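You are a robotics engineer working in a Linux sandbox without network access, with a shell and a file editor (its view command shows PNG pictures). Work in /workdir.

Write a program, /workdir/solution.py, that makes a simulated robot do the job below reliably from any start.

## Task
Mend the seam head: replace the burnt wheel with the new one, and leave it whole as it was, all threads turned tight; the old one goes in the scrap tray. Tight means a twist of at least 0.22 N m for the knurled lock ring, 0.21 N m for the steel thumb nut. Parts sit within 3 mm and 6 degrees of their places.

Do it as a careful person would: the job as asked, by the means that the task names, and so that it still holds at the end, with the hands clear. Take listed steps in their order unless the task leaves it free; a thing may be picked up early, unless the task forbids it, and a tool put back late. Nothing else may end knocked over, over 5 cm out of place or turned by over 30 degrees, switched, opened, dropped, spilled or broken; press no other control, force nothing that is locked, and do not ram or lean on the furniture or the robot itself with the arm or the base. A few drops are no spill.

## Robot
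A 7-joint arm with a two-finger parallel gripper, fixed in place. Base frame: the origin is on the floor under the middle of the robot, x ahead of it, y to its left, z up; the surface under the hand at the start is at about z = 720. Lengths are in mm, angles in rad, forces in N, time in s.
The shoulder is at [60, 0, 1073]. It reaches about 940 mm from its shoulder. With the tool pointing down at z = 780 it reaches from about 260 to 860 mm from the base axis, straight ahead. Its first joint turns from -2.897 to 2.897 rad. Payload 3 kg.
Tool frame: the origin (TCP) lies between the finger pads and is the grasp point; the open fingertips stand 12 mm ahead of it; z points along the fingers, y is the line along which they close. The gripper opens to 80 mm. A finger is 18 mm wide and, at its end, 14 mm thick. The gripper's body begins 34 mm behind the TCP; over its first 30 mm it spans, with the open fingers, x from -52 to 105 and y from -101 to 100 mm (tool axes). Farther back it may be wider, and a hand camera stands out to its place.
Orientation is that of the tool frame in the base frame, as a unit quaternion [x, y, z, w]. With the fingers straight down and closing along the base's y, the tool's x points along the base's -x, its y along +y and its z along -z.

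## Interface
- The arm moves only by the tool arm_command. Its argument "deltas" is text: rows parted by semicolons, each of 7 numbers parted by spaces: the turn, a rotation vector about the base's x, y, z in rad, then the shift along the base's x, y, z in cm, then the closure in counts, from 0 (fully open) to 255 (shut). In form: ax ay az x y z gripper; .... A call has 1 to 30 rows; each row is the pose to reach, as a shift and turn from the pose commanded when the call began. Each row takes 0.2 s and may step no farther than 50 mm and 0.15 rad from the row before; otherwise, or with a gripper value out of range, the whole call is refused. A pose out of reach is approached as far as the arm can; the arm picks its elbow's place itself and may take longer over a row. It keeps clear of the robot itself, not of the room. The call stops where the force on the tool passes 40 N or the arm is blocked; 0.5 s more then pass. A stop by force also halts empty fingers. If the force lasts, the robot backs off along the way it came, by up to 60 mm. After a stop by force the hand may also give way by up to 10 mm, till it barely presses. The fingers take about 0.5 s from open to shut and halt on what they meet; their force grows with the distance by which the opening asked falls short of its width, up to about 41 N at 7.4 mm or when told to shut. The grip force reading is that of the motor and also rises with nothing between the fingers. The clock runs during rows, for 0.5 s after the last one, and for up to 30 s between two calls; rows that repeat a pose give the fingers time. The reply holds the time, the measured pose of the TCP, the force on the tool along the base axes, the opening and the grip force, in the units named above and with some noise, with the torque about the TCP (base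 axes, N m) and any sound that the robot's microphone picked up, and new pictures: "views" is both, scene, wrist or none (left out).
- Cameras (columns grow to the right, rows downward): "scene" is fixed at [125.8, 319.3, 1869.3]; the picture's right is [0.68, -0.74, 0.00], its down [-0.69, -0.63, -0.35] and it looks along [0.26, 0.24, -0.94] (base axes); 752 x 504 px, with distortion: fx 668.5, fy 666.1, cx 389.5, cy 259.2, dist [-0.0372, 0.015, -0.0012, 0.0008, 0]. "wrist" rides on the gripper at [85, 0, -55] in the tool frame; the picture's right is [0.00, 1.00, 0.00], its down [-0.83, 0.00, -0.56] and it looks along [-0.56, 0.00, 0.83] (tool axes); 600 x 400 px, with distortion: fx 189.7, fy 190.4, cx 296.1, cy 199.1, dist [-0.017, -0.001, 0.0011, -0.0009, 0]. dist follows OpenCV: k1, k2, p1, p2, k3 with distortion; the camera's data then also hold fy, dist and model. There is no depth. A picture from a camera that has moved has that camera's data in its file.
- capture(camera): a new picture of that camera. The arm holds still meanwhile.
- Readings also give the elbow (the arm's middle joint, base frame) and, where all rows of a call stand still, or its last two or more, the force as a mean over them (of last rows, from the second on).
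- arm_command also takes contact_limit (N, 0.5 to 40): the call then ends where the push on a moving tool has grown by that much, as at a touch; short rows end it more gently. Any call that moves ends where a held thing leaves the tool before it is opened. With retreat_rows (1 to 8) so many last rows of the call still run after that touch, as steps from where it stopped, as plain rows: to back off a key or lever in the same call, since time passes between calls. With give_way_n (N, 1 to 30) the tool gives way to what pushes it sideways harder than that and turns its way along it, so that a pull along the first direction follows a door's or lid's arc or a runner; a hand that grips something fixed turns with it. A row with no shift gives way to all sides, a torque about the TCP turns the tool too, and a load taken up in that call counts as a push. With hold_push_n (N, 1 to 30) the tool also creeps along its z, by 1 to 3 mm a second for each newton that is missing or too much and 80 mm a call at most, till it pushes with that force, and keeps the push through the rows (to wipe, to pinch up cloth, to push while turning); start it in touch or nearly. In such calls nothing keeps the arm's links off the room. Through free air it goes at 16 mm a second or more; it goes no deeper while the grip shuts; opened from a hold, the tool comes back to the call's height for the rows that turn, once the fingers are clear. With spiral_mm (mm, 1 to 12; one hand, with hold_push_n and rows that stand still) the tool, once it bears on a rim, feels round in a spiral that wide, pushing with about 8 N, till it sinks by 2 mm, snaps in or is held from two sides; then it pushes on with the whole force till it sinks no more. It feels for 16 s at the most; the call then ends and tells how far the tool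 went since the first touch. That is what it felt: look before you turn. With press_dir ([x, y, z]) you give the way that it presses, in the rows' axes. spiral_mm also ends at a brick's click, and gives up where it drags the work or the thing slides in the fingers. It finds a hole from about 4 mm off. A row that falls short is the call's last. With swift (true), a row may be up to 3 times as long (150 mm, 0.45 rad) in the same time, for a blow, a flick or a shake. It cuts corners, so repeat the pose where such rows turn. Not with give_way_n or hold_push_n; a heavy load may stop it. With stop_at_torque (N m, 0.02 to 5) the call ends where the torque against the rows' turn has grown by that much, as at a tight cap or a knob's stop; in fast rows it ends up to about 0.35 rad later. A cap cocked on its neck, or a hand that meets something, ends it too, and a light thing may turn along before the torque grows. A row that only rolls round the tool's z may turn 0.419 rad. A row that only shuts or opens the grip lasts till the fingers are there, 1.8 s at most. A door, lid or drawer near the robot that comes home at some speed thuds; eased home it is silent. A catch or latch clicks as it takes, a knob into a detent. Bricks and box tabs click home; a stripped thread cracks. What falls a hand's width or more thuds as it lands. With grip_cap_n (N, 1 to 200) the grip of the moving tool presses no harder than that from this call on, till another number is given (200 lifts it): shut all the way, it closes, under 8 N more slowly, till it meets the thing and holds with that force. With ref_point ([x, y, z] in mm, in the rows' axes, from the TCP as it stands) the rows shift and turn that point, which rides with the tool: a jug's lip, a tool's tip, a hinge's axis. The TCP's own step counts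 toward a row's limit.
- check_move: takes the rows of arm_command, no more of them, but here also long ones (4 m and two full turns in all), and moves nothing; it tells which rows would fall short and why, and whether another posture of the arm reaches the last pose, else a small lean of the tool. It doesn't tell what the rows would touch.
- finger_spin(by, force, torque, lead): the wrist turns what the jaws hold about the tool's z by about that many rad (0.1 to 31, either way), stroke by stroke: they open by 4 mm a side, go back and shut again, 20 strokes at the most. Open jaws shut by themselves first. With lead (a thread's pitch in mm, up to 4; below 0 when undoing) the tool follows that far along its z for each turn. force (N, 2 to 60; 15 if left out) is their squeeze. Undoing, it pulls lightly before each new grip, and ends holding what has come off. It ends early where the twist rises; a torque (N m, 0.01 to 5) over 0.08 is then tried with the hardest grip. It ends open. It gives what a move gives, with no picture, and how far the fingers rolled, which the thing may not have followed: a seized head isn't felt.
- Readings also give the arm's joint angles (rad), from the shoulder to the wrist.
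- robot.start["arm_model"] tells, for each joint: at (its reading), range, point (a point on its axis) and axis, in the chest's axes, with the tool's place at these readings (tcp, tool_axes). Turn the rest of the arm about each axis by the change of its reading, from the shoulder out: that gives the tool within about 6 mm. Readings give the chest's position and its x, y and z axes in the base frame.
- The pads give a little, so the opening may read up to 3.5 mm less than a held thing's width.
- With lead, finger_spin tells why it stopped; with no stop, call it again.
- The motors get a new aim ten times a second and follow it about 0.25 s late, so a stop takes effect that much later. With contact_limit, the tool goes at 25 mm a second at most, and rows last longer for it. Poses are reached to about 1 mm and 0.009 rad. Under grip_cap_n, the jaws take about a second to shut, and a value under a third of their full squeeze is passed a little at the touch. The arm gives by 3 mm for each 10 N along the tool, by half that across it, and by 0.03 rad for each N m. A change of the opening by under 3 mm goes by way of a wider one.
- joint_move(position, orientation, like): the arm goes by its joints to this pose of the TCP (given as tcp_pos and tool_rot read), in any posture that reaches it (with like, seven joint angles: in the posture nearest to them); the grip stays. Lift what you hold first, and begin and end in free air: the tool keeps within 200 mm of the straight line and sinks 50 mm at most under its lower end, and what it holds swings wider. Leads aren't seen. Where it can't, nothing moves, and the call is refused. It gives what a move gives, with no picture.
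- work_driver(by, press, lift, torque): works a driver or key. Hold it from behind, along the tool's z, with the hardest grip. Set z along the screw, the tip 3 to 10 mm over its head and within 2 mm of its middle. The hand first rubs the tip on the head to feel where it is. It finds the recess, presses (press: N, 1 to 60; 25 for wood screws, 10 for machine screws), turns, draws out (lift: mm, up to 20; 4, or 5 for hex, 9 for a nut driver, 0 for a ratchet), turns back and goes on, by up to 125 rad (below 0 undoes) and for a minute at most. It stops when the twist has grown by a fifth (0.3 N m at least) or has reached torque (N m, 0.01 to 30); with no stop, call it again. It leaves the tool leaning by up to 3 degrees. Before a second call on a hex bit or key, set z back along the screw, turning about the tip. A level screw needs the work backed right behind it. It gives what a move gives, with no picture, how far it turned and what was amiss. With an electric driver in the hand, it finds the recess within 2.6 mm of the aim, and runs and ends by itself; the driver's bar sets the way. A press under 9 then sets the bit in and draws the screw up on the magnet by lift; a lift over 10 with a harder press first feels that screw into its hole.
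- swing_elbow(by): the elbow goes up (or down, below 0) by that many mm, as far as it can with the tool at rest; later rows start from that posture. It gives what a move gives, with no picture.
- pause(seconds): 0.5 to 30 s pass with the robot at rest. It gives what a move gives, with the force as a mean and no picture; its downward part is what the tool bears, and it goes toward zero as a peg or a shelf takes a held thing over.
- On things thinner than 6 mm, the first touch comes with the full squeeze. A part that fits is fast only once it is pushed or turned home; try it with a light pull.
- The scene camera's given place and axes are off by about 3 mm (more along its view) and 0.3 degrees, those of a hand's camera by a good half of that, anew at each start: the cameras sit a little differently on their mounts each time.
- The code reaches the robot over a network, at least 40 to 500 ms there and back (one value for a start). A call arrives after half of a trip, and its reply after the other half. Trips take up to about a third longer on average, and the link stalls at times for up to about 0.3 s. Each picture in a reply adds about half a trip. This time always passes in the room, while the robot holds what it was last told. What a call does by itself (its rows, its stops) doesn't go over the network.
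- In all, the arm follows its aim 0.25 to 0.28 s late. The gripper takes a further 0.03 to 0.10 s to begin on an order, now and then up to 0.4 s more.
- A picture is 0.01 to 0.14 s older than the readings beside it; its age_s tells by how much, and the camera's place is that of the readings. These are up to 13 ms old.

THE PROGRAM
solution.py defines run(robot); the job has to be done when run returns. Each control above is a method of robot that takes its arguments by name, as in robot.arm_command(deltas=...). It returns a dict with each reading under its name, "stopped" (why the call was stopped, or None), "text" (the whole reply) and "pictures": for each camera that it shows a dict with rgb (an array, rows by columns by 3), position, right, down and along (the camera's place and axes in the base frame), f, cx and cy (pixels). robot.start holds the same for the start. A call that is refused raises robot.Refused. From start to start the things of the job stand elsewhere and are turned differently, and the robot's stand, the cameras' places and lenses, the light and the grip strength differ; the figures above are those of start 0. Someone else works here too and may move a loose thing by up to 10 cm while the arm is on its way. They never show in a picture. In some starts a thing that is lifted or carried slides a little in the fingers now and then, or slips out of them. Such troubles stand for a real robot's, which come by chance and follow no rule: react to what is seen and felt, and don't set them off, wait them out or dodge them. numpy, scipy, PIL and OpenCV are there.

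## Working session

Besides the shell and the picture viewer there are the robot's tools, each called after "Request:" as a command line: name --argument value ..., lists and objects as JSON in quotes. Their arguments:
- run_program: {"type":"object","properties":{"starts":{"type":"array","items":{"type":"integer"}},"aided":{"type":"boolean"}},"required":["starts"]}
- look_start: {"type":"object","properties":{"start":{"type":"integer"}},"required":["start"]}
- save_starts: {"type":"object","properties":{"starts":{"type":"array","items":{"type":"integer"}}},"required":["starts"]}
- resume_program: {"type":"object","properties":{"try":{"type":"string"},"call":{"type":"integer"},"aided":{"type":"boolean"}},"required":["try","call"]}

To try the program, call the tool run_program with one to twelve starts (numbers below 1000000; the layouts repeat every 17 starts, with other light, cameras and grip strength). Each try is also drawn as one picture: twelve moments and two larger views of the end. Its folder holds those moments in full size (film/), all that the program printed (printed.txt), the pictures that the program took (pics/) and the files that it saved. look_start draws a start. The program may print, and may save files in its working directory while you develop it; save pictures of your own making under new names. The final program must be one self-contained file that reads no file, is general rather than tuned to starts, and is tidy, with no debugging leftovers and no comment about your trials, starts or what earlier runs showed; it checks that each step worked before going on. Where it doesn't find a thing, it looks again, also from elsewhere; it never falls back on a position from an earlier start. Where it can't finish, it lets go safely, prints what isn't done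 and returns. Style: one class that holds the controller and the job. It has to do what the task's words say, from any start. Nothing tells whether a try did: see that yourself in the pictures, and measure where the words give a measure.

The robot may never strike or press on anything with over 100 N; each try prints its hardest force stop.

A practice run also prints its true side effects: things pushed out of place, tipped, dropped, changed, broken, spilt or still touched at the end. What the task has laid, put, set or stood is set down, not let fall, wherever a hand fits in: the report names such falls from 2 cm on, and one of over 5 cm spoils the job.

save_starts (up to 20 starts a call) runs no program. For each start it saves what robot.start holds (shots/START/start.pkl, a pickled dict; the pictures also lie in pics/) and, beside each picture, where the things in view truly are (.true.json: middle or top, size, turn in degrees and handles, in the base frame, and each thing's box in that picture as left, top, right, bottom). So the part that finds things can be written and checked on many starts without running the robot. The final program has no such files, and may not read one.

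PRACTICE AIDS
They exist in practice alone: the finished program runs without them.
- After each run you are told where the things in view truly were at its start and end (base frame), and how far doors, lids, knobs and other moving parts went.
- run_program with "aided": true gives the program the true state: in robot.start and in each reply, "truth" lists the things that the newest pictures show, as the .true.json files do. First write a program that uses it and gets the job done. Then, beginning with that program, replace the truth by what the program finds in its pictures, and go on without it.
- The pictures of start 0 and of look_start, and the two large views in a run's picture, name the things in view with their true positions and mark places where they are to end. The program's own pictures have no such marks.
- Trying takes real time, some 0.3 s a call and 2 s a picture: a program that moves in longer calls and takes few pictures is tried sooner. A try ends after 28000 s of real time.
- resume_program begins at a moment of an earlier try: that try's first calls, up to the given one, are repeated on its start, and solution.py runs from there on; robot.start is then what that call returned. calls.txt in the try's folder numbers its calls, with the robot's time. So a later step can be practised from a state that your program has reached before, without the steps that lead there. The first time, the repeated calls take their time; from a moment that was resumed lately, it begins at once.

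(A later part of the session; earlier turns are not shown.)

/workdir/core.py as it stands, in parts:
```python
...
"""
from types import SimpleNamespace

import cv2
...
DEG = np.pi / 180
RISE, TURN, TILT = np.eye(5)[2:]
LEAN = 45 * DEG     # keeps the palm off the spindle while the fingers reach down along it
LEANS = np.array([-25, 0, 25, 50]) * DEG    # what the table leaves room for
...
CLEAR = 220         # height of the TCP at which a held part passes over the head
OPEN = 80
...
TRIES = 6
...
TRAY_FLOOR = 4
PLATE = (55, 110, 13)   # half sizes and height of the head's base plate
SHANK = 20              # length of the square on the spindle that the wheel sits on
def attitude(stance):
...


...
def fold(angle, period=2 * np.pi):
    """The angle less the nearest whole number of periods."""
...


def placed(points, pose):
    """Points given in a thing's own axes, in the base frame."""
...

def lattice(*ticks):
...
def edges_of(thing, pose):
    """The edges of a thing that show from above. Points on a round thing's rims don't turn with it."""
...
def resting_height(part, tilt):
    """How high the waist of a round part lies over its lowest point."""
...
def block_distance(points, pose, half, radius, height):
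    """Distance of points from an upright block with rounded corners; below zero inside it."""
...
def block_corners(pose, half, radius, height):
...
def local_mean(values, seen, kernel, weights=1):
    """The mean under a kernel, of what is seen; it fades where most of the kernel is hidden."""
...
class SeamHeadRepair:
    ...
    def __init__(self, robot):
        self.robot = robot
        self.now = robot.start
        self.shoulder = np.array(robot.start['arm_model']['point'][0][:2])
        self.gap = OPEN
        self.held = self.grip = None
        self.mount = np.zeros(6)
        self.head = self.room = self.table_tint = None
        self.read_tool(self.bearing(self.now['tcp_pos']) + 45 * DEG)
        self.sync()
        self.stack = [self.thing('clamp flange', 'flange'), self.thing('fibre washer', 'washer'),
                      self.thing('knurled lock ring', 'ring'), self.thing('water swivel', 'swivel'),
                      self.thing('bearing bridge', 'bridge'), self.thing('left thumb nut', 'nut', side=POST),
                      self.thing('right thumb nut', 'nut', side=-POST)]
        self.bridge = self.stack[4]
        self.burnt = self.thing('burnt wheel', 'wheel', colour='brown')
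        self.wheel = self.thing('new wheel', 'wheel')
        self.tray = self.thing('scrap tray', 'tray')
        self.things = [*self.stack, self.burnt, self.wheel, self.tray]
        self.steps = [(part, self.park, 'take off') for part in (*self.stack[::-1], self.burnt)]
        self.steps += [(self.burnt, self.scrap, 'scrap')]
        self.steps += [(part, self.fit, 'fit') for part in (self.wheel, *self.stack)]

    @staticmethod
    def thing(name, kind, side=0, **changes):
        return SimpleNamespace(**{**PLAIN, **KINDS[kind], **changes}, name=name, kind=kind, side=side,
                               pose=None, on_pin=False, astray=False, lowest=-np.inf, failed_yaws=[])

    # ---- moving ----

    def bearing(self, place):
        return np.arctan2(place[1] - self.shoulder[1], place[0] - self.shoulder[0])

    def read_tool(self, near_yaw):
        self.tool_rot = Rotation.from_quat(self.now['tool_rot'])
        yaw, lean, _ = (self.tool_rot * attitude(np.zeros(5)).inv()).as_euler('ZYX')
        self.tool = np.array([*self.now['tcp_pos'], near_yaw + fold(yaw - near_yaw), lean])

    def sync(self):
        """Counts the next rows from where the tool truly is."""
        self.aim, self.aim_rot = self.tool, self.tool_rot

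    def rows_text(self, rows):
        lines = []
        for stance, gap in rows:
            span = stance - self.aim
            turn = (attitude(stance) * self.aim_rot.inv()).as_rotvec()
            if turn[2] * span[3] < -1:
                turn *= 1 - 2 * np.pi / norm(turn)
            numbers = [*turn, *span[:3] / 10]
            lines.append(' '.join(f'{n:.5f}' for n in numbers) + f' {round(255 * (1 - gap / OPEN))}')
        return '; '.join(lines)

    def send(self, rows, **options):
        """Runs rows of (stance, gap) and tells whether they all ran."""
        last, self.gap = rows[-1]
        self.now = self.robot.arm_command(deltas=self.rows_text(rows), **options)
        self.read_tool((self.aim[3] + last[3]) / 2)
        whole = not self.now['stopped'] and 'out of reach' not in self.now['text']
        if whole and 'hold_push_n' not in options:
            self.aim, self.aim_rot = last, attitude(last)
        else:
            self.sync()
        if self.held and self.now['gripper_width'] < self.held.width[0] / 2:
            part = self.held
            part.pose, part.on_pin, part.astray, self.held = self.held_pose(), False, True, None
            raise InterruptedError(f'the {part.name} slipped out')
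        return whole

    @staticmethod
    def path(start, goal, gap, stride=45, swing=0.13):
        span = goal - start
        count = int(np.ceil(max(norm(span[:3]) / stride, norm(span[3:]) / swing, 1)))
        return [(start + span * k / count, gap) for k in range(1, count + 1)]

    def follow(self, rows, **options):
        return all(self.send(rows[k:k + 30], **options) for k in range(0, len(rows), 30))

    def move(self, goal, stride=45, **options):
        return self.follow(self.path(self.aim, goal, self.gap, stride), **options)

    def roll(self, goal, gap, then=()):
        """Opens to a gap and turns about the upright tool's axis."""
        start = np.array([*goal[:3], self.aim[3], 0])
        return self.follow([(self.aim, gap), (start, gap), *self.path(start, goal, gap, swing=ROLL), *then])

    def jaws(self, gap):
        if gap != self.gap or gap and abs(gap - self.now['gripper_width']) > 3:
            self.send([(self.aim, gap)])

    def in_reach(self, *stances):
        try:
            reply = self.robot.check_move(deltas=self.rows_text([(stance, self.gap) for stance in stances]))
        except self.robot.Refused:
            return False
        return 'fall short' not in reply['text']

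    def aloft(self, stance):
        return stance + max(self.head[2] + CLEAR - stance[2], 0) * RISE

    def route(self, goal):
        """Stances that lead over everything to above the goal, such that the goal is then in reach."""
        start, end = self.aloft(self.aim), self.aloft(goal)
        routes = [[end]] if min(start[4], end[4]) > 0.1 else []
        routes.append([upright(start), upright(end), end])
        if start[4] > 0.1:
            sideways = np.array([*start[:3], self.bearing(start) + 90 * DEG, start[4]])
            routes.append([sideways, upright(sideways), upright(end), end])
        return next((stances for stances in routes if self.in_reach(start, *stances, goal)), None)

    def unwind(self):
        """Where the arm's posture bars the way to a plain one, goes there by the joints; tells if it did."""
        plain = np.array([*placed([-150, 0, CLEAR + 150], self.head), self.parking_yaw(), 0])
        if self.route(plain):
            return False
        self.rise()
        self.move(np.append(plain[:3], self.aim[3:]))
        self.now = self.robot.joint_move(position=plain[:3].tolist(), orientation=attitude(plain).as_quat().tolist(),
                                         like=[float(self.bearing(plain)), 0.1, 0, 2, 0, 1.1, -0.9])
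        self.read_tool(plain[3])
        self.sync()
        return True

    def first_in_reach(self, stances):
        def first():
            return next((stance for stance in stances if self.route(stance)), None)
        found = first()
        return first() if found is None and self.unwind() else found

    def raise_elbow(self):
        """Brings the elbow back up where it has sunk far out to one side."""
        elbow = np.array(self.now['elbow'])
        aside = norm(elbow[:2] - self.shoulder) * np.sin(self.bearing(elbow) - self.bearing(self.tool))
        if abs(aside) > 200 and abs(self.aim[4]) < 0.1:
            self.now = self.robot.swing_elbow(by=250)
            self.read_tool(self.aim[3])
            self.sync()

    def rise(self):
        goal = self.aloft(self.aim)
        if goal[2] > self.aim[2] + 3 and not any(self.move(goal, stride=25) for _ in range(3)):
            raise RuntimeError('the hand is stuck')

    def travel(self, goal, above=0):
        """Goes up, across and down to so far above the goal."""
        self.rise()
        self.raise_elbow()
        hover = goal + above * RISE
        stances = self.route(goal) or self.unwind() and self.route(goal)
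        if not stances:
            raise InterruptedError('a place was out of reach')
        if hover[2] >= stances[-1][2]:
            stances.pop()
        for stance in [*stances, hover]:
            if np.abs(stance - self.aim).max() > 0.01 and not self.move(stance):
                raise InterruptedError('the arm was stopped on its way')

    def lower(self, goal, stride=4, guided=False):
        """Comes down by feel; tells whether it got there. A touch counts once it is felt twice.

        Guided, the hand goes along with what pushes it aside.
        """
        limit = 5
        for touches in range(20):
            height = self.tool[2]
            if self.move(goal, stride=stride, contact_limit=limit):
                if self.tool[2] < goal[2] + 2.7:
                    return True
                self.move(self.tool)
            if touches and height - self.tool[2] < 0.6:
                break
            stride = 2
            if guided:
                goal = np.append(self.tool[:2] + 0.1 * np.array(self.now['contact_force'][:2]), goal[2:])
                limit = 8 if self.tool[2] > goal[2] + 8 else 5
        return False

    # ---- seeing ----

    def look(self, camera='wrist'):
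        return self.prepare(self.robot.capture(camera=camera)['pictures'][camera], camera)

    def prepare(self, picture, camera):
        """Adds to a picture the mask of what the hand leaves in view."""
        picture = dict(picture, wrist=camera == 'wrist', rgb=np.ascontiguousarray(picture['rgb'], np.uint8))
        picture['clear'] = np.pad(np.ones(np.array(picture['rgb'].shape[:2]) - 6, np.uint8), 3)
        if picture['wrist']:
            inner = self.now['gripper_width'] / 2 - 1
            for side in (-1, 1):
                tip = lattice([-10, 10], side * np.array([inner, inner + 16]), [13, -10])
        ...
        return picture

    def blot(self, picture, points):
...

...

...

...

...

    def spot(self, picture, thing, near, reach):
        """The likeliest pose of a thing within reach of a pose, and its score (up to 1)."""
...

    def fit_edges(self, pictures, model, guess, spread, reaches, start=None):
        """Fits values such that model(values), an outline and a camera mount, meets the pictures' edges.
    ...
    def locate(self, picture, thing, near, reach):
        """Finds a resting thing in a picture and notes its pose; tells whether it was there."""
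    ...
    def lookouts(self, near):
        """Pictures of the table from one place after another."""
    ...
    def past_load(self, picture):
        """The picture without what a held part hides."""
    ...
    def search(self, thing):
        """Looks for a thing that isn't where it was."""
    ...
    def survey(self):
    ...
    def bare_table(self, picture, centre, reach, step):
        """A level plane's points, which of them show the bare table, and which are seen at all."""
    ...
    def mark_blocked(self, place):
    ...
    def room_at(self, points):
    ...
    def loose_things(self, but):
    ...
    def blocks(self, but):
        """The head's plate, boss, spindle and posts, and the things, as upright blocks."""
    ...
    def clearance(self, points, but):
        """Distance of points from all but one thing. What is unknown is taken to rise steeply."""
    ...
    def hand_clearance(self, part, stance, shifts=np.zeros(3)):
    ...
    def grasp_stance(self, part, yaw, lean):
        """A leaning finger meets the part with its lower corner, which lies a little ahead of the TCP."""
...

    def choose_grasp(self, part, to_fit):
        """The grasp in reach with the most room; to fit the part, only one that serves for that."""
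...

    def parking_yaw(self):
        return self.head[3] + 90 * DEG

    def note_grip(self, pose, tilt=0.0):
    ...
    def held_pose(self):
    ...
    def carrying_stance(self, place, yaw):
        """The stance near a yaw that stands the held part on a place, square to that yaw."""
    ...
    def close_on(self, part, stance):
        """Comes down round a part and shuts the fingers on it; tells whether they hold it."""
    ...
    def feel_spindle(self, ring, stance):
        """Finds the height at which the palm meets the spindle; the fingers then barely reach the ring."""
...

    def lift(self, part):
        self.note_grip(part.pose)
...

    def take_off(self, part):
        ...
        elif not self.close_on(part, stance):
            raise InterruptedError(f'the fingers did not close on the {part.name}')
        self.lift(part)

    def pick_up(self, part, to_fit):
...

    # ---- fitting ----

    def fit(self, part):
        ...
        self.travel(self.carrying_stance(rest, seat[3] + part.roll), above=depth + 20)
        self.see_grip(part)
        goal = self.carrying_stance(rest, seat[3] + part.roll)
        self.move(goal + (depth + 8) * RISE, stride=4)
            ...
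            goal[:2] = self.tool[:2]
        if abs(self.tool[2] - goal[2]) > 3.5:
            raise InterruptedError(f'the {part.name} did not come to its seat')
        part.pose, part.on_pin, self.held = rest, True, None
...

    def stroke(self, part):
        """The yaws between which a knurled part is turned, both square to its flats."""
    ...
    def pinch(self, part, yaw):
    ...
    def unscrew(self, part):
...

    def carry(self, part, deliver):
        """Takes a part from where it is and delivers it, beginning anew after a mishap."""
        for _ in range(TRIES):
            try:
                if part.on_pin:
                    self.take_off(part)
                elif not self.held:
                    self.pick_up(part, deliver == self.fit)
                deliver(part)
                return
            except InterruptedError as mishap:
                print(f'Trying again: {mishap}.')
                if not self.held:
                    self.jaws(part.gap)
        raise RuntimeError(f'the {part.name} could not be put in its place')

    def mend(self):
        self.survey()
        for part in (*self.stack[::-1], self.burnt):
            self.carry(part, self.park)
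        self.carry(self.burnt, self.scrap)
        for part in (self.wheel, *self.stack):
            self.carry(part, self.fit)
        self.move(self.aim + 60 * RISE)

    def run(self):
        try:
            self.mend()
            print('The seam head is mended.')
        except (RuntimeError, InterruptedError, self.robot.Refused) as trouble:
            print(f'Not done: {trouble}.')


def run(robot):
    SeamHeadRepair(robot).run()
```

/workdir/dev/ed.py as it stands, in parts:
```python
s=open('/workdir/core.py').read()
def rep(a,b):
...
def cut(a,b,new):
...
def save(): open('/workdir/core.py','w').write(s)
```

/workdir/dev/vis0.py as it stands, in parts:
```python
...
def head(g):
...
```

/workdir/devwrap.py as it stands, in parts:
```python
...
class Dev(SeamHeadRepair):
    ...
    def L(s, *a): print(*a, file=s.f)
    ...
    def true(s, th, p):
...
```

```bash
cd /workdir && cat devwrap.py mk.py dev/ed.py dev/drop.py; ls runs | tail -20
```

```text
# ======== development logging ========
import pickle, traceback, time
np.set_printoptions(suppress=True, precision=2, linewidth=200)
class Dev(SeamHeadRepair):
    def __init__(s, robot):
        s.f = open('log.txt', 'w', buffering=1); s.n = 0; s.calls = 0; s.truth = None
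        for nm in ('arm_command', 'capture', 'check_move', 'joint_move', 'pause', 'swing_elbow'):
            def wrap(fn):
                def g(**k):
                    r = fn(**k); s.calls += 1; s.watch(r); return r
                return g
            setattr(s, '_' + nm, wrap(getattr(robot, nm)))
        start = dict(robot.start); start.setdefault('arm_model', dict(point=[[60, 0, 1073]]))
        super().__init__(SimpleNamespace(start=start, Refused=robot.Refused, **{nm: getattr(s, '_' + nm) for nm in ('arm_command', 'capture', 'check_move', 'joint_move', 'pause', 'swing_elbow')}))
        if STATE:
            import base64; old = pickle.loads(base64.b64decode(STATE))
            for t, o in zip(s.things, old['things']):
                t.__dict__.update({k: v for k, v in o.__dict__.items() if k in t.__dict__ and k not in KINDS[t.kind] and k not in PLAIN})
            for k in ('shoulder', 'gap', 'mount', 'head', 'room', 'aim', 'aim_rot', 'calls', 'table_tint'):
                if k in old: setattr(s, k, old[k])
            if 'left' in old: s.steps = s.steps[-old['left']:]
            s.read_tool(s.aim[3]); s.survey = lambda: None
    last = {}
    def watch(s, r):
        T = r.get('truth') if isinstance(r, dict) else None
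        if not T: return
        seen = {}
        for x in T: seen.setdefault(x['name'], []).append(x)
        for nm, xs in seen.items():
            for x in xs:
                c = np.array(x.get('centre', x.get('top'))); tcp = np.array(r.get('tcp_pos', s.now['tcp_pos']))
                if getattr(s, 'held', None) and s.held.name.split()[-2:] == nm.split()[-2:] and norm(c - tcp) < 40:
                    o = Rotation.from_quat(r.get('tool_rot', s.now['tool_rot'])).inv().apply(c - tcp); b = s.last.get('held')
                    if b is None or b[0] != nm or norm(o - b[1]) > 1.6:
                        s.last['held'] = (nm, o); s.L('   HELD' if b is None or b[0] != nm else '   SLIDE', s.calls, nm, o, 'tilt', x.get('tilt'), 'yaw', x['yaw'])
                    s.last.setdefault(nm, []).append(c)
                elif all(norm(c - b) > 4 for b in s.last.get(nm, [])):
                    if nm in s.last and norm(c - tcp) > 40: s.L('   MOVED', s.calls, nm, c, 'tilt', x.get('tilt'), 'yaw', x['yaw'], 'from', s.last[nm][-1], 'tcp', tcp)
                    s.last.setdefault(nm, []).append(c)
    def L(s, *a): print(*a, file=s.f)
    def who(s): return '/'.join(f.name for f in traceback.extract_stack()[:-2] if hasattr(SeamHeadRepair, f.name) and f.name not in ('run', 'mend', 'carry', 'move', 'send', 'follow', 'roll'))[-26:]
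    def send(s, rows, **o):
        try: return super().send(rows, **o)
        except s.robot.Refused as e: s.L('REFUSED', e); raise
        finally:
            n = s.now; e = s.tool - rows[-1][0]
            std = ('clock','tcp_pos','tool_rot','contact_force','torque','gripper_width','finger_force','joint angles','elbow','chest position','chest axes',"joints allow a turn about the tool's z of",'mean force')
            ex = [l[:(42 if 'as was asked' in l or 'amount asked' in l else 260)] for l in n['text'].split('\n') if l.split(':')[0] not in std and 'stops so far' not in l]
            s.L(s.calls, n['clock'], s.who(), np.round(s.tool * [1, 1, 1, 1 / DEG, 1 / DEG], 1), 'e', np.round(e * [1, 1, 1, 1 / DEG, 1 / DEG], 1), 'F', n['contact_force'], 'Tz', n['torque'][2], 'w', n['gripper_width'], n['finger_force'], *ex, *(['q', n['joint angles']] if 'travel' in s.who() else []))
    def in_reach(s, *a):
        r = super().in_reach(*a)
        if not r: s.L('   not in reach', a[-1])
        return r
    def look(s, camera='wrist'):
        r = s.robot.capture(camera=camera); s.n += 1; s.truth = r.get('truth')
        pickle.dump(dict(pic=r['pictures'][camera], tcp=s.now['tcp_pos'], rot=s.now['tool_rot'], w=s.now['gripper_width'], cam=camera, truth=s.truth, state=s.state()), open(f'p{s.n:02d}.pkl', 'wb'))
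        cv2.imwrite(f'p{s.n:02d}.png', r['pictures'][camera]['rgb'][:, :, ::-1])
        s.L('   PIC', s.n, camera, s.who())
        return s.prepare(r['pictures'][camera], camera)
    def true(s, th, p):
        T = [x for x in s.truth or [] if 'centre' in x and x['name'].split()[-2:] == th.name.split()[-2:]]
        if not T: return ''
        T = min(T, key=lambda x: norm(x['centre'][:2] - p[:2]))
        return f"err {p[:3] + [0, 0, th.height / 2] - T['centre']} yaw {fold(p[3] / DEG - T['yaw'], 90):.1f} tilt {T['tilt']}"
    def locate(s, pic, th, *a, **k):
        r = super().locate(pic, th, *a, **k)
        s.L('   LOCATE', th.name, r, th.pose, s.true(th, th.pose) if r else '')
        return r
    def spot(s, *a, **k):
        r = super().spot(*a, **k); s.L('   spot', r[0], round(float(r[1]), 2)); return r
    def see_grip(s, part):
        r = super().see_grip(part); s.L('   GRIP', part.name, r, s.grip, s.true(part, s.held_pose())); return r
    def survey(s):
        super().survey(); s.L('HEAD', s.head, s.head[3] / DEG, s.mount[:3], s.mount[3:] / DEG, s.true(s.bridge, s.bridge.pose))
    def state(s):
        return dict({k: v for k, v in s.__dict__.items() if k not in ('f', 'robot', 'now', 'n', 'truth', 'steps', 'survey') and k[0] != '_'}, left=len(getattr(s, 'steps', [])))
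    def carry(s, part, deliver):
        s.L('=====', part.name, deliver.__name__, 'call', s.calls, 't', s.now['clock'], time.strftime('%X'))
        pickle.dump(s.state(), open(f'state{s.calls}.pkl', 'wb'))
        super().carry(part, deliver)

def run(robot):

    d = Dev(robot)
    import builtins; real = builtins.print
    def both(*a, **k):
        real(*a, **k)
        if 'file' not in k: real('!!!', *a, file=d.f)
    globals()['print'] = both
    d.run()
# usage: mk.py [RUN CALL] [extra.py]   builds the practice solution.py
import sys,base64
a=sys.argv[1:]; extra=open(a.pop()).read() if a and a[-1].endswith('.py') else ''
state=base64.b64encode(open(f'runs/{a[0]}/state{a[1]}.pkl','rb').read()).decode() if a else ''
open('solution.py','w').write(open('core.py').read()+f'\nSTATE = "{state}"\n'+open('devwrap.py').read()+extra)
s=open('/workdir/core.py').read()
def rep(a,b):
    global s
    assert s.count(a)==1,(s.count(a),a)
    s=s.replace(a,b)
def cut(a,b,new):
    global s
    assert s.count(a)==1,(s.count(a),a)
    i=s.index(a); k=s.index(b,i); s=s[:i]+new+s[k:]
def save(): open('/workdir/core.py','w').write(s)

def run(robot):
    s = Dev(robot); rng = np.random.default_rng(int(s.head[1]) + 1000)
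    plan = [(5, 0), (6, 0), (3, 50), (5, 0), (6, 0), (2, 55), (5, 40), (6, 50), (3, 40), (5, 30), (6, 45), (2, 50), (5, 55), (6, 20), (3, 30), (1, 55), (0, 55)]
    where = {k: s.stack[k].pose[:3] + [0, 0, 8] for k in range(7)}
    def find(k, T):
        c = [x for x in T if x['name'].split()[-2:] == s.stack[k].name.split()[-2:] and (k < 5 or norm(x['centre'] - where[11 - k]) > 12)]
        return c[0] if c else None
    for k, lean in plan:
        try:
            c = where[k]; part = s.stack[k]
            if c[2] < 700 or not 300 < norm(c[:2] - s.shoulder) < 720 or norm(c[:2] - s.head[:2]) < 130: continue
            y = s.parking_yaw(); g = np.array([*c[:2], max(c[2] + 5, 736), y, 0])
            s.jaws(70); s.travel(g, 40); s.lower(g); s.jaws(0); s.rise()
            d = np.array([*placed([-190, 20, 170], s.head), y, lean * DEG]); s.travel(d); s.jaws(OPEN); s.robot.pause(seconds=3)
            s.travel(np.array([*d[:2], 1010, s.head[3], 0])); s.look('scene'); T = list(s.truth); s.look(); T = s.truth + T
            x = find(k, T); s.L('DROP', part.name, lean, x); print('DROP', part.name, lean, x and (np.array(x['centre']) - d[:3] * [1, 1, 0], x['tilt']))
            if not x: where[k] = np.zeros(3); continue
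            c = where[k] = np.array(x['centre'])
            for o in (0, 1, 2, 3):
                if find(o, T): where[o] = np.array(find(o, T)['centre'])
            if c[2] < 700 or not 300 < norm(c[:2] - s.shoulder) < 720 or norm(c[:2] - s.head[:2]) < 130: continue
            s.travel(np.array([*c[:2], 940, y - 1.5, 0])); s.look()
            s.travel(np.array([*c[:2], 789, y, 0])); s.look()
            s.move(np.array([*c[:2], 800, y, LEAN])); s.look()
        except (InterruptedError, RuntimeError) as e: print(e)
015_start10
015_start15
015_start2
015_start3
015_start5
015_start6
016_start3
017_start2
018_start2
018_start6
019_start2
020_start0
020_start1
020_start3
020_start4
020_start5
020_start6
020_start8
020_start9
021_start3
```

```bash
cd /workdir && cat > /tmp/e1.py <<'EOF'
exec(open('/workdir/dev/ed.py').read())
rep("from types import SimpleNamespace\n", "from contextlib import suppress\nfrom types import SimpleNamespace\n")
rep("pose=None, on_pin=False, astray=False, lowest=-np.inf, failed_yaws=[])",
    "pose=None, on_pin=False, astray=False, doubted=False, lowest=-np.inf, tried_yaws=[])")
cut("    def choose_grasp(self, part, to_fit):", "    def parking_yaw(self):", '''    def choose_grasp(self, part, deliver):
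        """The grasp in reach with the most room, of those that serve for what is to be done with the part."""
        to_fit = deliver == self.fit
        liked = LEAN / 2 * (deliver == self.scrap)
        middle = self.bearing(part.pose) + 45 * DEG
        options = []
        for lean in [part.lean] if to_fit or not part.radius else [0, LEAN / 2, LEAN]:
            for turn in np.arange(0, 2 * np.pi - 0.01, 15 * DEG if part.radius and not to_fit else part.step):
                yaw = middle + fold(part.pose[3] + part.roll + turn - middle)
                stance = self.grasp_stance(part, yaw, lean)
                room = self.hand_clearance(part, stance)
                if abs(yaw - middle) < 145 * DEG and room > (8 if to_fit else -10):
                    options.append((self.grasp_merit(part, yaw, room) - 8 * abs(lean - liked), stance))
        return self.best_in_reach(options)

    def grasp_merit(self, part, yaw, room):
        failures = sum(abs(yaw - tried) < 20 * DEG for tried in part.tried_yaws)
        return min(room, 20) - 2 * abs(yaw - self.parking_yaw()) - 10 * failures

''')
cut("    def first_in_reach(self, stances):", "    def raise_elbow(self):", '''    def best_in_reach(self, options):
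        """Of pairs of merit and stance, the best stance that the arm can get to."""
        ranked = sorted(options, key=lambda option: -option[0])[:30]

        def first():
            return next((stance for _, stance in ranked if self.route(stance)), None)

        found = first()
        return first() if found is None and ranked and self.unwind() else found

''')
cut("    def lift(self, part):", "    # ---- fitting ----", '''    @staticmethod
    def lose(part, why):
        """Breaks off, and has the part looked for before the next attempt."""
        part.astray = True
        raise InterruptedError(f'the {part.name} {why}')

    def lift(self, part):
        self.note_grip(part.pose)
        self.grip.offset[1] = 0
        self.held, part.tried_yaws = part, []
        if part.on_pin:
            self.move(self.aim + (self.head[2] + part.pin + 5 - part.pose[2]) * RISE, stride=8)
        part.on_pin = False
        self.rise()

    def take_off(self, part):
        """Takes a part off its pin."""
        stance = self.grasp_stance(part, self.stroke(part)[0] if part.thread else self.head[3] + part.roll, part.lean)
        self.jaws(part.gap)
        self.travel(stance, above=self.head[2] + max(part.pin, part.seat + part.height) + 28 - stance[2])
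        if part.kind == 'ring':
            self.feel_spindle(part, stance)
        if part.thread:
            self.pinch(part, stance[3])
            self.unscrew(part)
        elif not self.close_on(part, stance):
            self.lose(part, 'was not between the fingers')
        self.lift(part)

    def pick_up(self, part, deliver):
        """Takes a part from the table, after a last look at it from just above."""
        for _ in range(TRIES):
            stance = wanted = self.choose_grasp(part, deliver)
            if wanted is None:
                stance = self.choose_grasp(part, self.park)
            if stance is None:
                raise RuntimeError(f'there is no way to grasp the {part.name}')
            self.jaws(OPEN)
            self.travel(stance, above=50)
            before = part.pose
            if not self.locate(self.look(), part, before, 130):
                self.lose(part, 'is not where it was')
            turn = fold(part.pose[3] - before[3], part.step)
            if norm((part.pose - before)[:2]) < 6 and abs(turn) < 10 * DEG:
                break
        else:
            self.lose(part, 'does not keep still')
        part.tried_yaws.append(stance[3])
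        if not self.close_on(part, self.grasp_stance(part, stance[3] + turn, stance[4])):
            self.lose(part, 'was not between the fingers')
        self.lift(part)
        if wanted is None:
            raise InterruptedError(f'the {part.name} needs another grasp')

    def set_down(self, part, stance, level):
        """Lowers the held part until it rests at a level, and lets go."""
        self.travel(stance, above=35)
        if self.lower(stance + 5 * RISE, stride=5) and self.lower(stance - 10 * RISE, stride=2):
            raise InterruptedError(f'nothing bore the {part.name}')
        if self.tool[2] > stance[2] + 5.5:
            self.mark_blocked(self.held_pose())
            raise InterruptedError(f'something lies under the {part.name}')
        part.pose, self.held = self.held_pose(), None
        part.pose[2] = level
        self.jaws(part.gap)
        self.rise()

    def parking_stance(self, part):
        """The stance that stands the held part on a free spot, from which it can be taken to be fitted."""
        spots = placed(lattice(np.arange(-340, -80, 20), np.arange(-340, 341, 20), [0]).reshape(-1, 3), self.head)
        spots = spots[norm(spots[:, :2] - self.shoulder, axis=1) > 350]
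        putting = self.carrying_stance(np.zeros(3), self.parking_yaw())
        taking = np.array([0, 0, part.hold, self.parking_yaw(), part.lean])
        footprint = edges_of(part, np.array([0, 0, 0, putting[3] - self.grip.turn]))[:, 0] * [1, 1, 0]
        room = np.min([self.clearance(footprint + spots[:, None], part).min(1) - 15,
                       self.hand_clearance(part, putting, spots), self.hand_clearance(part, taking, spots)], 0)
        merit = np.minimum(room, 28) - 0.03 * norm(spots - self.head[:3], axis=1)
        stance = self.best_in_reach(zip(merit[room > 0], putting + np.pad(spots[room > 0], ((0, 0), (0, 2)))))
        if stance is None:
            raise RuntimeError(f'there is no room to put the {part.name} down')
        return stance

    def park(self, part):
        """Stands the held part on the table, after a look at it and at what lies about."""
        self.travel(self.aloft(self.parking_stance(part)))
        picture = self.look()
        if not part.astray:
            self.see_grip(picture)
        for thing in self.loose_things(but=part):
            if norm((thing.pose - self.tool[:4])[:2]) < 250:
                self.locate(self.past_load(picture), thing, thing.pose, 120)
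        self.set_down(part, self.parking_stance(part), self.head[2])

    def tray_stance(self, part):
        """The stance that stands the held part in the tray. Leaning outward, the hand reaches farthest."""
        facing = self.bearing(self.tray.pose)
        options = []
        for short in (0, 10):
            floor = placed([-short, 0, TRAY_FLOOR], np.append(self.tray.pose[:3], facing))
            for yaw in facing + np.arange(75, 181, 15) * DEG:
                stance = np.array([*floor, yaw, self.grip.lean])
                stance[:3] -= attitude(stance).apply(self.grip.offset)
                room = self.hand_clearance(self.tray, stance)
                options.append((self.grasp_merit(part, yaw, room / 2) - short, stance))
        stance = self.best_in_reach(options)
        if stance is None:
            raise InterruptedError('the scrap tray was out of reach')
        return stance

    def scrap(self, part):
        """Lays the held part in the tray, looking at the tray before and after."""
        for _ in range(TRIES):
            before = self.tray.pose
            lookout = self.aloft(self.tray_stance(part))
            lookout[:3] = placed([70, 0, 0], lookout)
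            self.travel(lookout)
            picture = self.look()
            self.see_grip(picture)
            if not self.locate(self.past_load(picture), self.tray, before, 150):
                self.search(self.tray)
            if norm((self.tray.pose - before)[:2]) < 8:
                break
        self.set_down(part, self.tray_stance(part), self.head[2] + TRAY_FLOOR)
        if not self.locate(self.look(), self.tray, self.tray.pose, 150):
            self.search(self.tray)
        if block_distance(part.pose[:3], self.tray.pose, self.tray.half, 0, 99) > 15 - part.radius:
            raise InterruptedError(f'the {part.name} is not in the tray')

    # ---- parts that went astray ----

    def find_on_pin(self, part):
        """Looks whether a part is on its pin, and notes how high."""
        seat = self.seat(part)
        self.travel(np.array([*seat[:2], self.head[2] + CLEAR, self.head[3], 0]))
        picture = self.look()
        heights = np.unique(np.linspace(0, SHANK if part.kind == 'wheel' else part.thread, 5))
        scores = [self.spot(picture, part, seat + [0, 0, height, 0], 2.5)[1] for height in heights]
        part.on_pin = max(scores) > 0.55
        if part.on_pin:
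            part.pose = seat + [0, 0, heights[np.argmax(scores)], 0]
        return part.on_pin

    def likely_places(self, picture, part):
        """Where a round part may lie, the likeliest first: where it seems to stand, or the table isn't bare."""
        near = np.array([*part.pose[:2], self.head[2], part.pose[3]])
        found = [self.spot(picture, part, near, 450), self.spot(picture, part, self.head + [0, 0, PLATE[2], 0], 120)]
        for block in self.blocks(part):
            self.blot(picture, block_corners(*block))
        points, bare, seen = self.bare_table(picture, near + [0, 0, part.height / 2, 0], 450, 3)
        disc = norm(lattice(*[np.arange(-45, 46, 3)] * 2), axis=2) < 0.8 * part.radius
        scores = ndimage.gaussian_filter(local_mean(~bare, seen, disc), 2) * (self.room_at(points) > 10)
        peaks = (scores == ndimage.maximum_filter(scores, 15)) & (scores > 0.4)
        found += [(np.append(point[:2], near[2:]), score) for point, score in zip(points[peaks], scores[peaks])]
        found.sort(key=lambda entry: norm(entry[0][:2] - near[:2]) / 600 - entry[1])
        return [place for place, score in found if score > 0.4]

    def close_views(self, part, place):
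        """Two pictures of a place from as low as there is room, without the known things that lie about."""
        pictures = []
        for turn in (0, 90 * DEG):
            stance = np.array([*place[:3], self.bearing(place) + turn, 0]) + 70 * RISE
            while stance[2] < self.head[2] + CLEAR and self.hand_clearance(part, stance) < 25:
                stance[2] += 30
            with suppress(InterruptedError):
                self.travel(stance)
                pictures.append(self.look())
                for thing in self.loose_things(but=part):
                    self.blot(pictures[-1], block_corners(thing.pose, thing.half, thing.radius + 2, thing.height))
        return pictures

    def find_lying(self, part):
        """The waist and axis of a round part that may have fallen, and the level that it lies on."""
        visited = []
        for picture in self.lookouts(part.pose):
            for place in self.likely_places(picture, part)[:3]:
                if all(norm(place[:3] - other[:3]) > 10 for other in visited):
                    visited.append(place)
                    pictures = self.close_views(part, place)
                    score, waist, axis = self.match_lying(pictures, part, place) if pictures else (0, None, None)
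                    if score > 0.45:
                        return waist, -axis if part.reversible and axis[2] < 0 else axis, place[2]
        raise RuntimeError(f'the {part.name} is nowhere to be seen')

    def take_tipped(self, part, waist, axis, level):
        """Takes a tipped part across its axis, so that leaning the hand sets it upright, or nearer to that."""
        tilt, middle = np.arccos(np.clip(axis[2], -1, 1)), self.bearing(waist) + 45 * DEG
        if tilt > 120 * DEG and part.kind == 'wheel':
            raise RuntimeError(f'the {part.name} lies upside down, too wide for the fingers')

        def righted(stance):
            """The lean that does most for the part, and the tilt that is left then."""
            ideal = stance[4] - np.arctan2(axis[:2] @ [np.cos(stance[3]), np.sin(stance[3])], axis[2])
            lean = np.clip(ideal, LEANS[0], LEANS[-1])
            return lean, abs(ideal - lean)

        options = []
        for turn in np.arange(0, 360, 30 if tilt > 168 * DEG else 180) * DEG:
            for lean in LEANS:
                stance = np.array([*waist, middle + fold(np.arctan2(axis[1], axis[0]) + turn - middle), lean])
                stance[:3] -= attitude(stance).apply([0, 0, 6])
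                stance[2] = max(stance[2], level + 1.5 + 12 * np.cos(lean) + 9 * abs(np.sin(lean)))
                room = self.hand_clearance(part, stance)
                if room > -5:
                    options.append((self.grasp_merit(part, stance[3], room) - 40 * righted(stance)[1], stance))
        stance = self.best_in_reach(options)
        if stance is None:
            raise RuntimeError(f'there is no way to grasp the fallen {part.name}')
        self.travel(stance, above=45)
        part.tried_yaws.append(stance[3])
        if not self.close_on(part, stance):
            self.lose(part, 'was not between the fingers')
        lean, left = righted(stance)
        foot = attitude(stance) * attitude(np.append(stance[:4], lean)).inv()
        foot = waist - foot.apply([0, 0, max(resting_height(part, left), 11)])
        self.note_grip(np.append(foot, stance[3] - part.roll), tilt=stance[4] - lean)
        self.held, part.tried_yaws = part, []
        self.rise()

    def recover(self, part):
        """Finds a part that went astray: on its pin, standing, or tipped over, in which case it is taken up."""
        self.rise()
        self.jaws(OPEN)
        if self.find_on_pin(part):
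            part.astray = False
        elif part is self.bridge:
            self.search(part)
            part.astray = False
        else:
            waist, axis, level = self.find_lying(part)
            part.pose = np.array([*waist[:2], level, part.pose[3]])
            part.astray = axis[2] < np.cos(12 * DEG)
            if part.astray:
                self.take_tipped(part, waist, axis, level)

''')
rep('''        self.see_grip(part)
        goal =''','''        if not self.see_grip(self.look()) and not part.doubted:
            part.doubted = True
            self.lose(part, 'does not seem to sit straight in the fingers')
        goal =''')
rep("        if abs(self.tool[2] - goal[2]) > 3.5:\n", "        if abs(self.tool[2] - goal[2]) > 3.5 or norm((self.held_pose() - rest)[:2]) > 4:\n")
rep("""            raise InterruptedError(f'the fingers did not close on the {part.name}')

    def regrip""", """            self.lose(part, 'was not between the fingers')

    def regrip""")
cut("    def carry(self, part, deliver):", "def run(robot):", '''    def carry(self, part, deliver):
        """Takes a part from where it is and delivers it. After a mishap it is put down or found, and taken anew."""
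        for _ in range(3 * TRIES):
            try:
                if self.held and (part.astray or deliver != self.park):
                    self.park(part)
                if part.astray:
                    self.recover(part)
                    continue
                if part.on_pin:
                    self.take_off(part)
                elif not self.held:
                    self.pick_up(part, deliver)
                deliver(part)
                return
            except InterruptedError as mishap:
                print(f'Trying again: {mishap}.')
                if not self.held:
                    self.jaws(max(self.gap, part.gap))
        raise RuntimeError(f'the {part.name} could not be put in its place')

    def withdraw(self):
        """Puts down what is held, on the spot if need be, and lifts the open hand clear."""
        with suppress(*self.troubles):
            if self.held:
                self.park(self.held)
        with suppress(*self.troubles):
            if self.held:
                self.lower(self.aim + (self.head[2] - self.aim[2]) * RISE)
            self.held = None
            self.jaws(min(self.now['gripper_width'] + 12, OPEN))
            self.rise()
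            self.move(self.aim + 60 * RISE)

    def run(self):
        try:
            self.survey()
            while self.steps:
                self.carry(*self.steps[0][:2])
                self.steps.pop(0)
            print('The seam head is mended.')
        except self.troubles as trouble:
            print(f'Stopped: {trouble}.')
            print('Not done:', ', '.join(f'{verb} the {part.name}' for part, _, verb in self.steps))
        self.withdraw()


''')
rep("        self.now = robot.start\n", "        self.troubles = (RuntimeError, InterruptedError, robot.Refused)\n        self.now = robot.start\n")
save()
w=open('/workdir/devwrap.py').read()
w=w.replace('''    def see_grip(s, part):
        r = super().see_grip(part); s.L('   GRIP', part.name, r, s.grip, s.true(part, s.held_pose())); return r
''','''    def fit_edges(s, *a, **k):
        r = super().fit_edges(*a, **k); s._share = r[1]; return r
    def see_grip(s, picture):
        part = s.held; r = super().see_grip(picture); s.L('   GRIP', part.name, r, round(s._share, 2), s.grip.offset, round(s.grip.turn / DEG, 1), round(s.grip.lean / DEG, 1), s.true(part, s.held_pose())); return r
    def likely_places(s, *a):
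        r = super().likely_places(*a); s.L('   PLACES', *r[:5]); return r
    def match_lying(s, pics, part, near):
        r = super().match_lying(pics, part, near); s.L('   LYING', part.name, near, round(r[0], 2), r[1], r[2], 'tilt', round(np.arccos(r[2][2].clip(-1, 1)) / DEG), s.true(part, np.append(r[1] - [0, 0, part.height / 2], 0))); return r
''')
open('/workdir/devwrap.py','w').write(w)
EOF
python /tmp/e1.py && python -m pyflakes core.py; awk 'length>120{print FILENAME": "FNR": "length}' core.py; grep -n "first_in_reach\|let_go\|failed_yaws\|TILT" core.py; cat dev/rl.py dev/t4.py
```

```text
core.py: 142: 121
core.py: 711: 121
18:RISE, TURN, TILT = np.eye(5)[2:]
import sys,pickle; sys.path.insert(0,'/workdir')
import core; from core import *
np.set_printoptions(suppress=True,precision=2,linewidth=200)
def reload_pic(path):
    d=pickle.load(open(path,'rb'))
    j=SeamHeadRepair.__new__(SeamHeadRepair); j.__dict__.update(d['state'])
    for t in j.things:
        n=j.thing(t.name,t.kind,t.side,colour=t.colour)
        for k,v in n.__dict__.items():
            if k not in ('pose','on_pin','lowest') or not hasattr(t,k): setattr(t,k,v)
    j.now=dict(tcp_pos=d['tcp'],tool_rot=d['rot'],gripper_width=d['w'])
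    return j,j.prepare(d['pic'],d['cam']),d['truth']
def draw(j,pic,pts,centre=None,half=70,k=4):
    px=j.project(pic,pts.reshape(-1,3)); c=(px.mean(0) if centre is None else np.array(centre)).astype(int)
    im=cv2.getRectSubPix(pic['rgb'][:,:,::-1].copy(),(2*half+1,2*half+1),tuple(map(float,c)))
    im=cv2.resize(im,None,fx=k,fy=k,interpolation=cv2.INTER_CUBIC)
    for p in (px-c+half+0.5)*k: cv2.circle(im,(int(p[0]),int(p[1])),1,(0,255,0),-1)
    return im
def sheet(ims,cols,out='/tmp/m.png'):
    ims=list(ims)
    while len(ims)%cols: ims.append(np.zeros_like(ims[0]))
    cv2.imwrite(out,np.vstack([np.hstack(ims[i:i+cols]) for i in range(0,len(ims),cols)]))
exec(open('/workdir/dev/rl.py').read())
import time
rng=np.random.default_rng(0); ims=[]
for n,k,c,tilt in [(2,5,[439,240,735],152),(7,6,[459,270,729],0),(12,3,[454,313,732],180),(17,5,[438,269,740],134),(22,6,[499,232,734],90),(27,2,[533,67,727],180),(32,5,[459,264,734],90),(39,3,[501,120,736],90),(44,5,[458,387,734],90),(49,2,[458,150,740],90),(54,3,[463,181,736],90),(59,1,[342,287,724],0),(64,0,[457,184,744],90),(39,5,[501,120,736],-1),(44,3,[458,387,734],-1),(12,5,[454,313,732],-1),(59,2,[342,287,724],-1),(7,5,[411,250,724],-1)]:
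    P=[reload_pic(f'runs/021_start3/p{n+i:02d}.pkl') for i in (1,2,3)]; j=P[0][0]; part=j.stack[k]
    near=np.array([*(c[:2]+rng.uniform(-7,7,2)),j.head[2]]); txt=''
    for use in ([0,1,2],):
        t=time.time(); sc,w,ax=j.match_lying([P[i][1] for i in use],part,near)
        txt+=f" | {sc:.2f} err {(w+ax*(part.height/2-part.waist)-c).round(1)} tilt {np.arccos(ax[2])/DEG:.0f} {time.time()-t:.1f}s"
        if len(use)==3:
            pic=P[1][1]; sg=pic['position']-w; ims.append(draw(j,pic,w+contour(part,ax,sg)[:,0],half=42,k=3))
    print(n,part.kind,tilt,txt)
sheet(ims,6)
python3.13: No module named pyflakes
```

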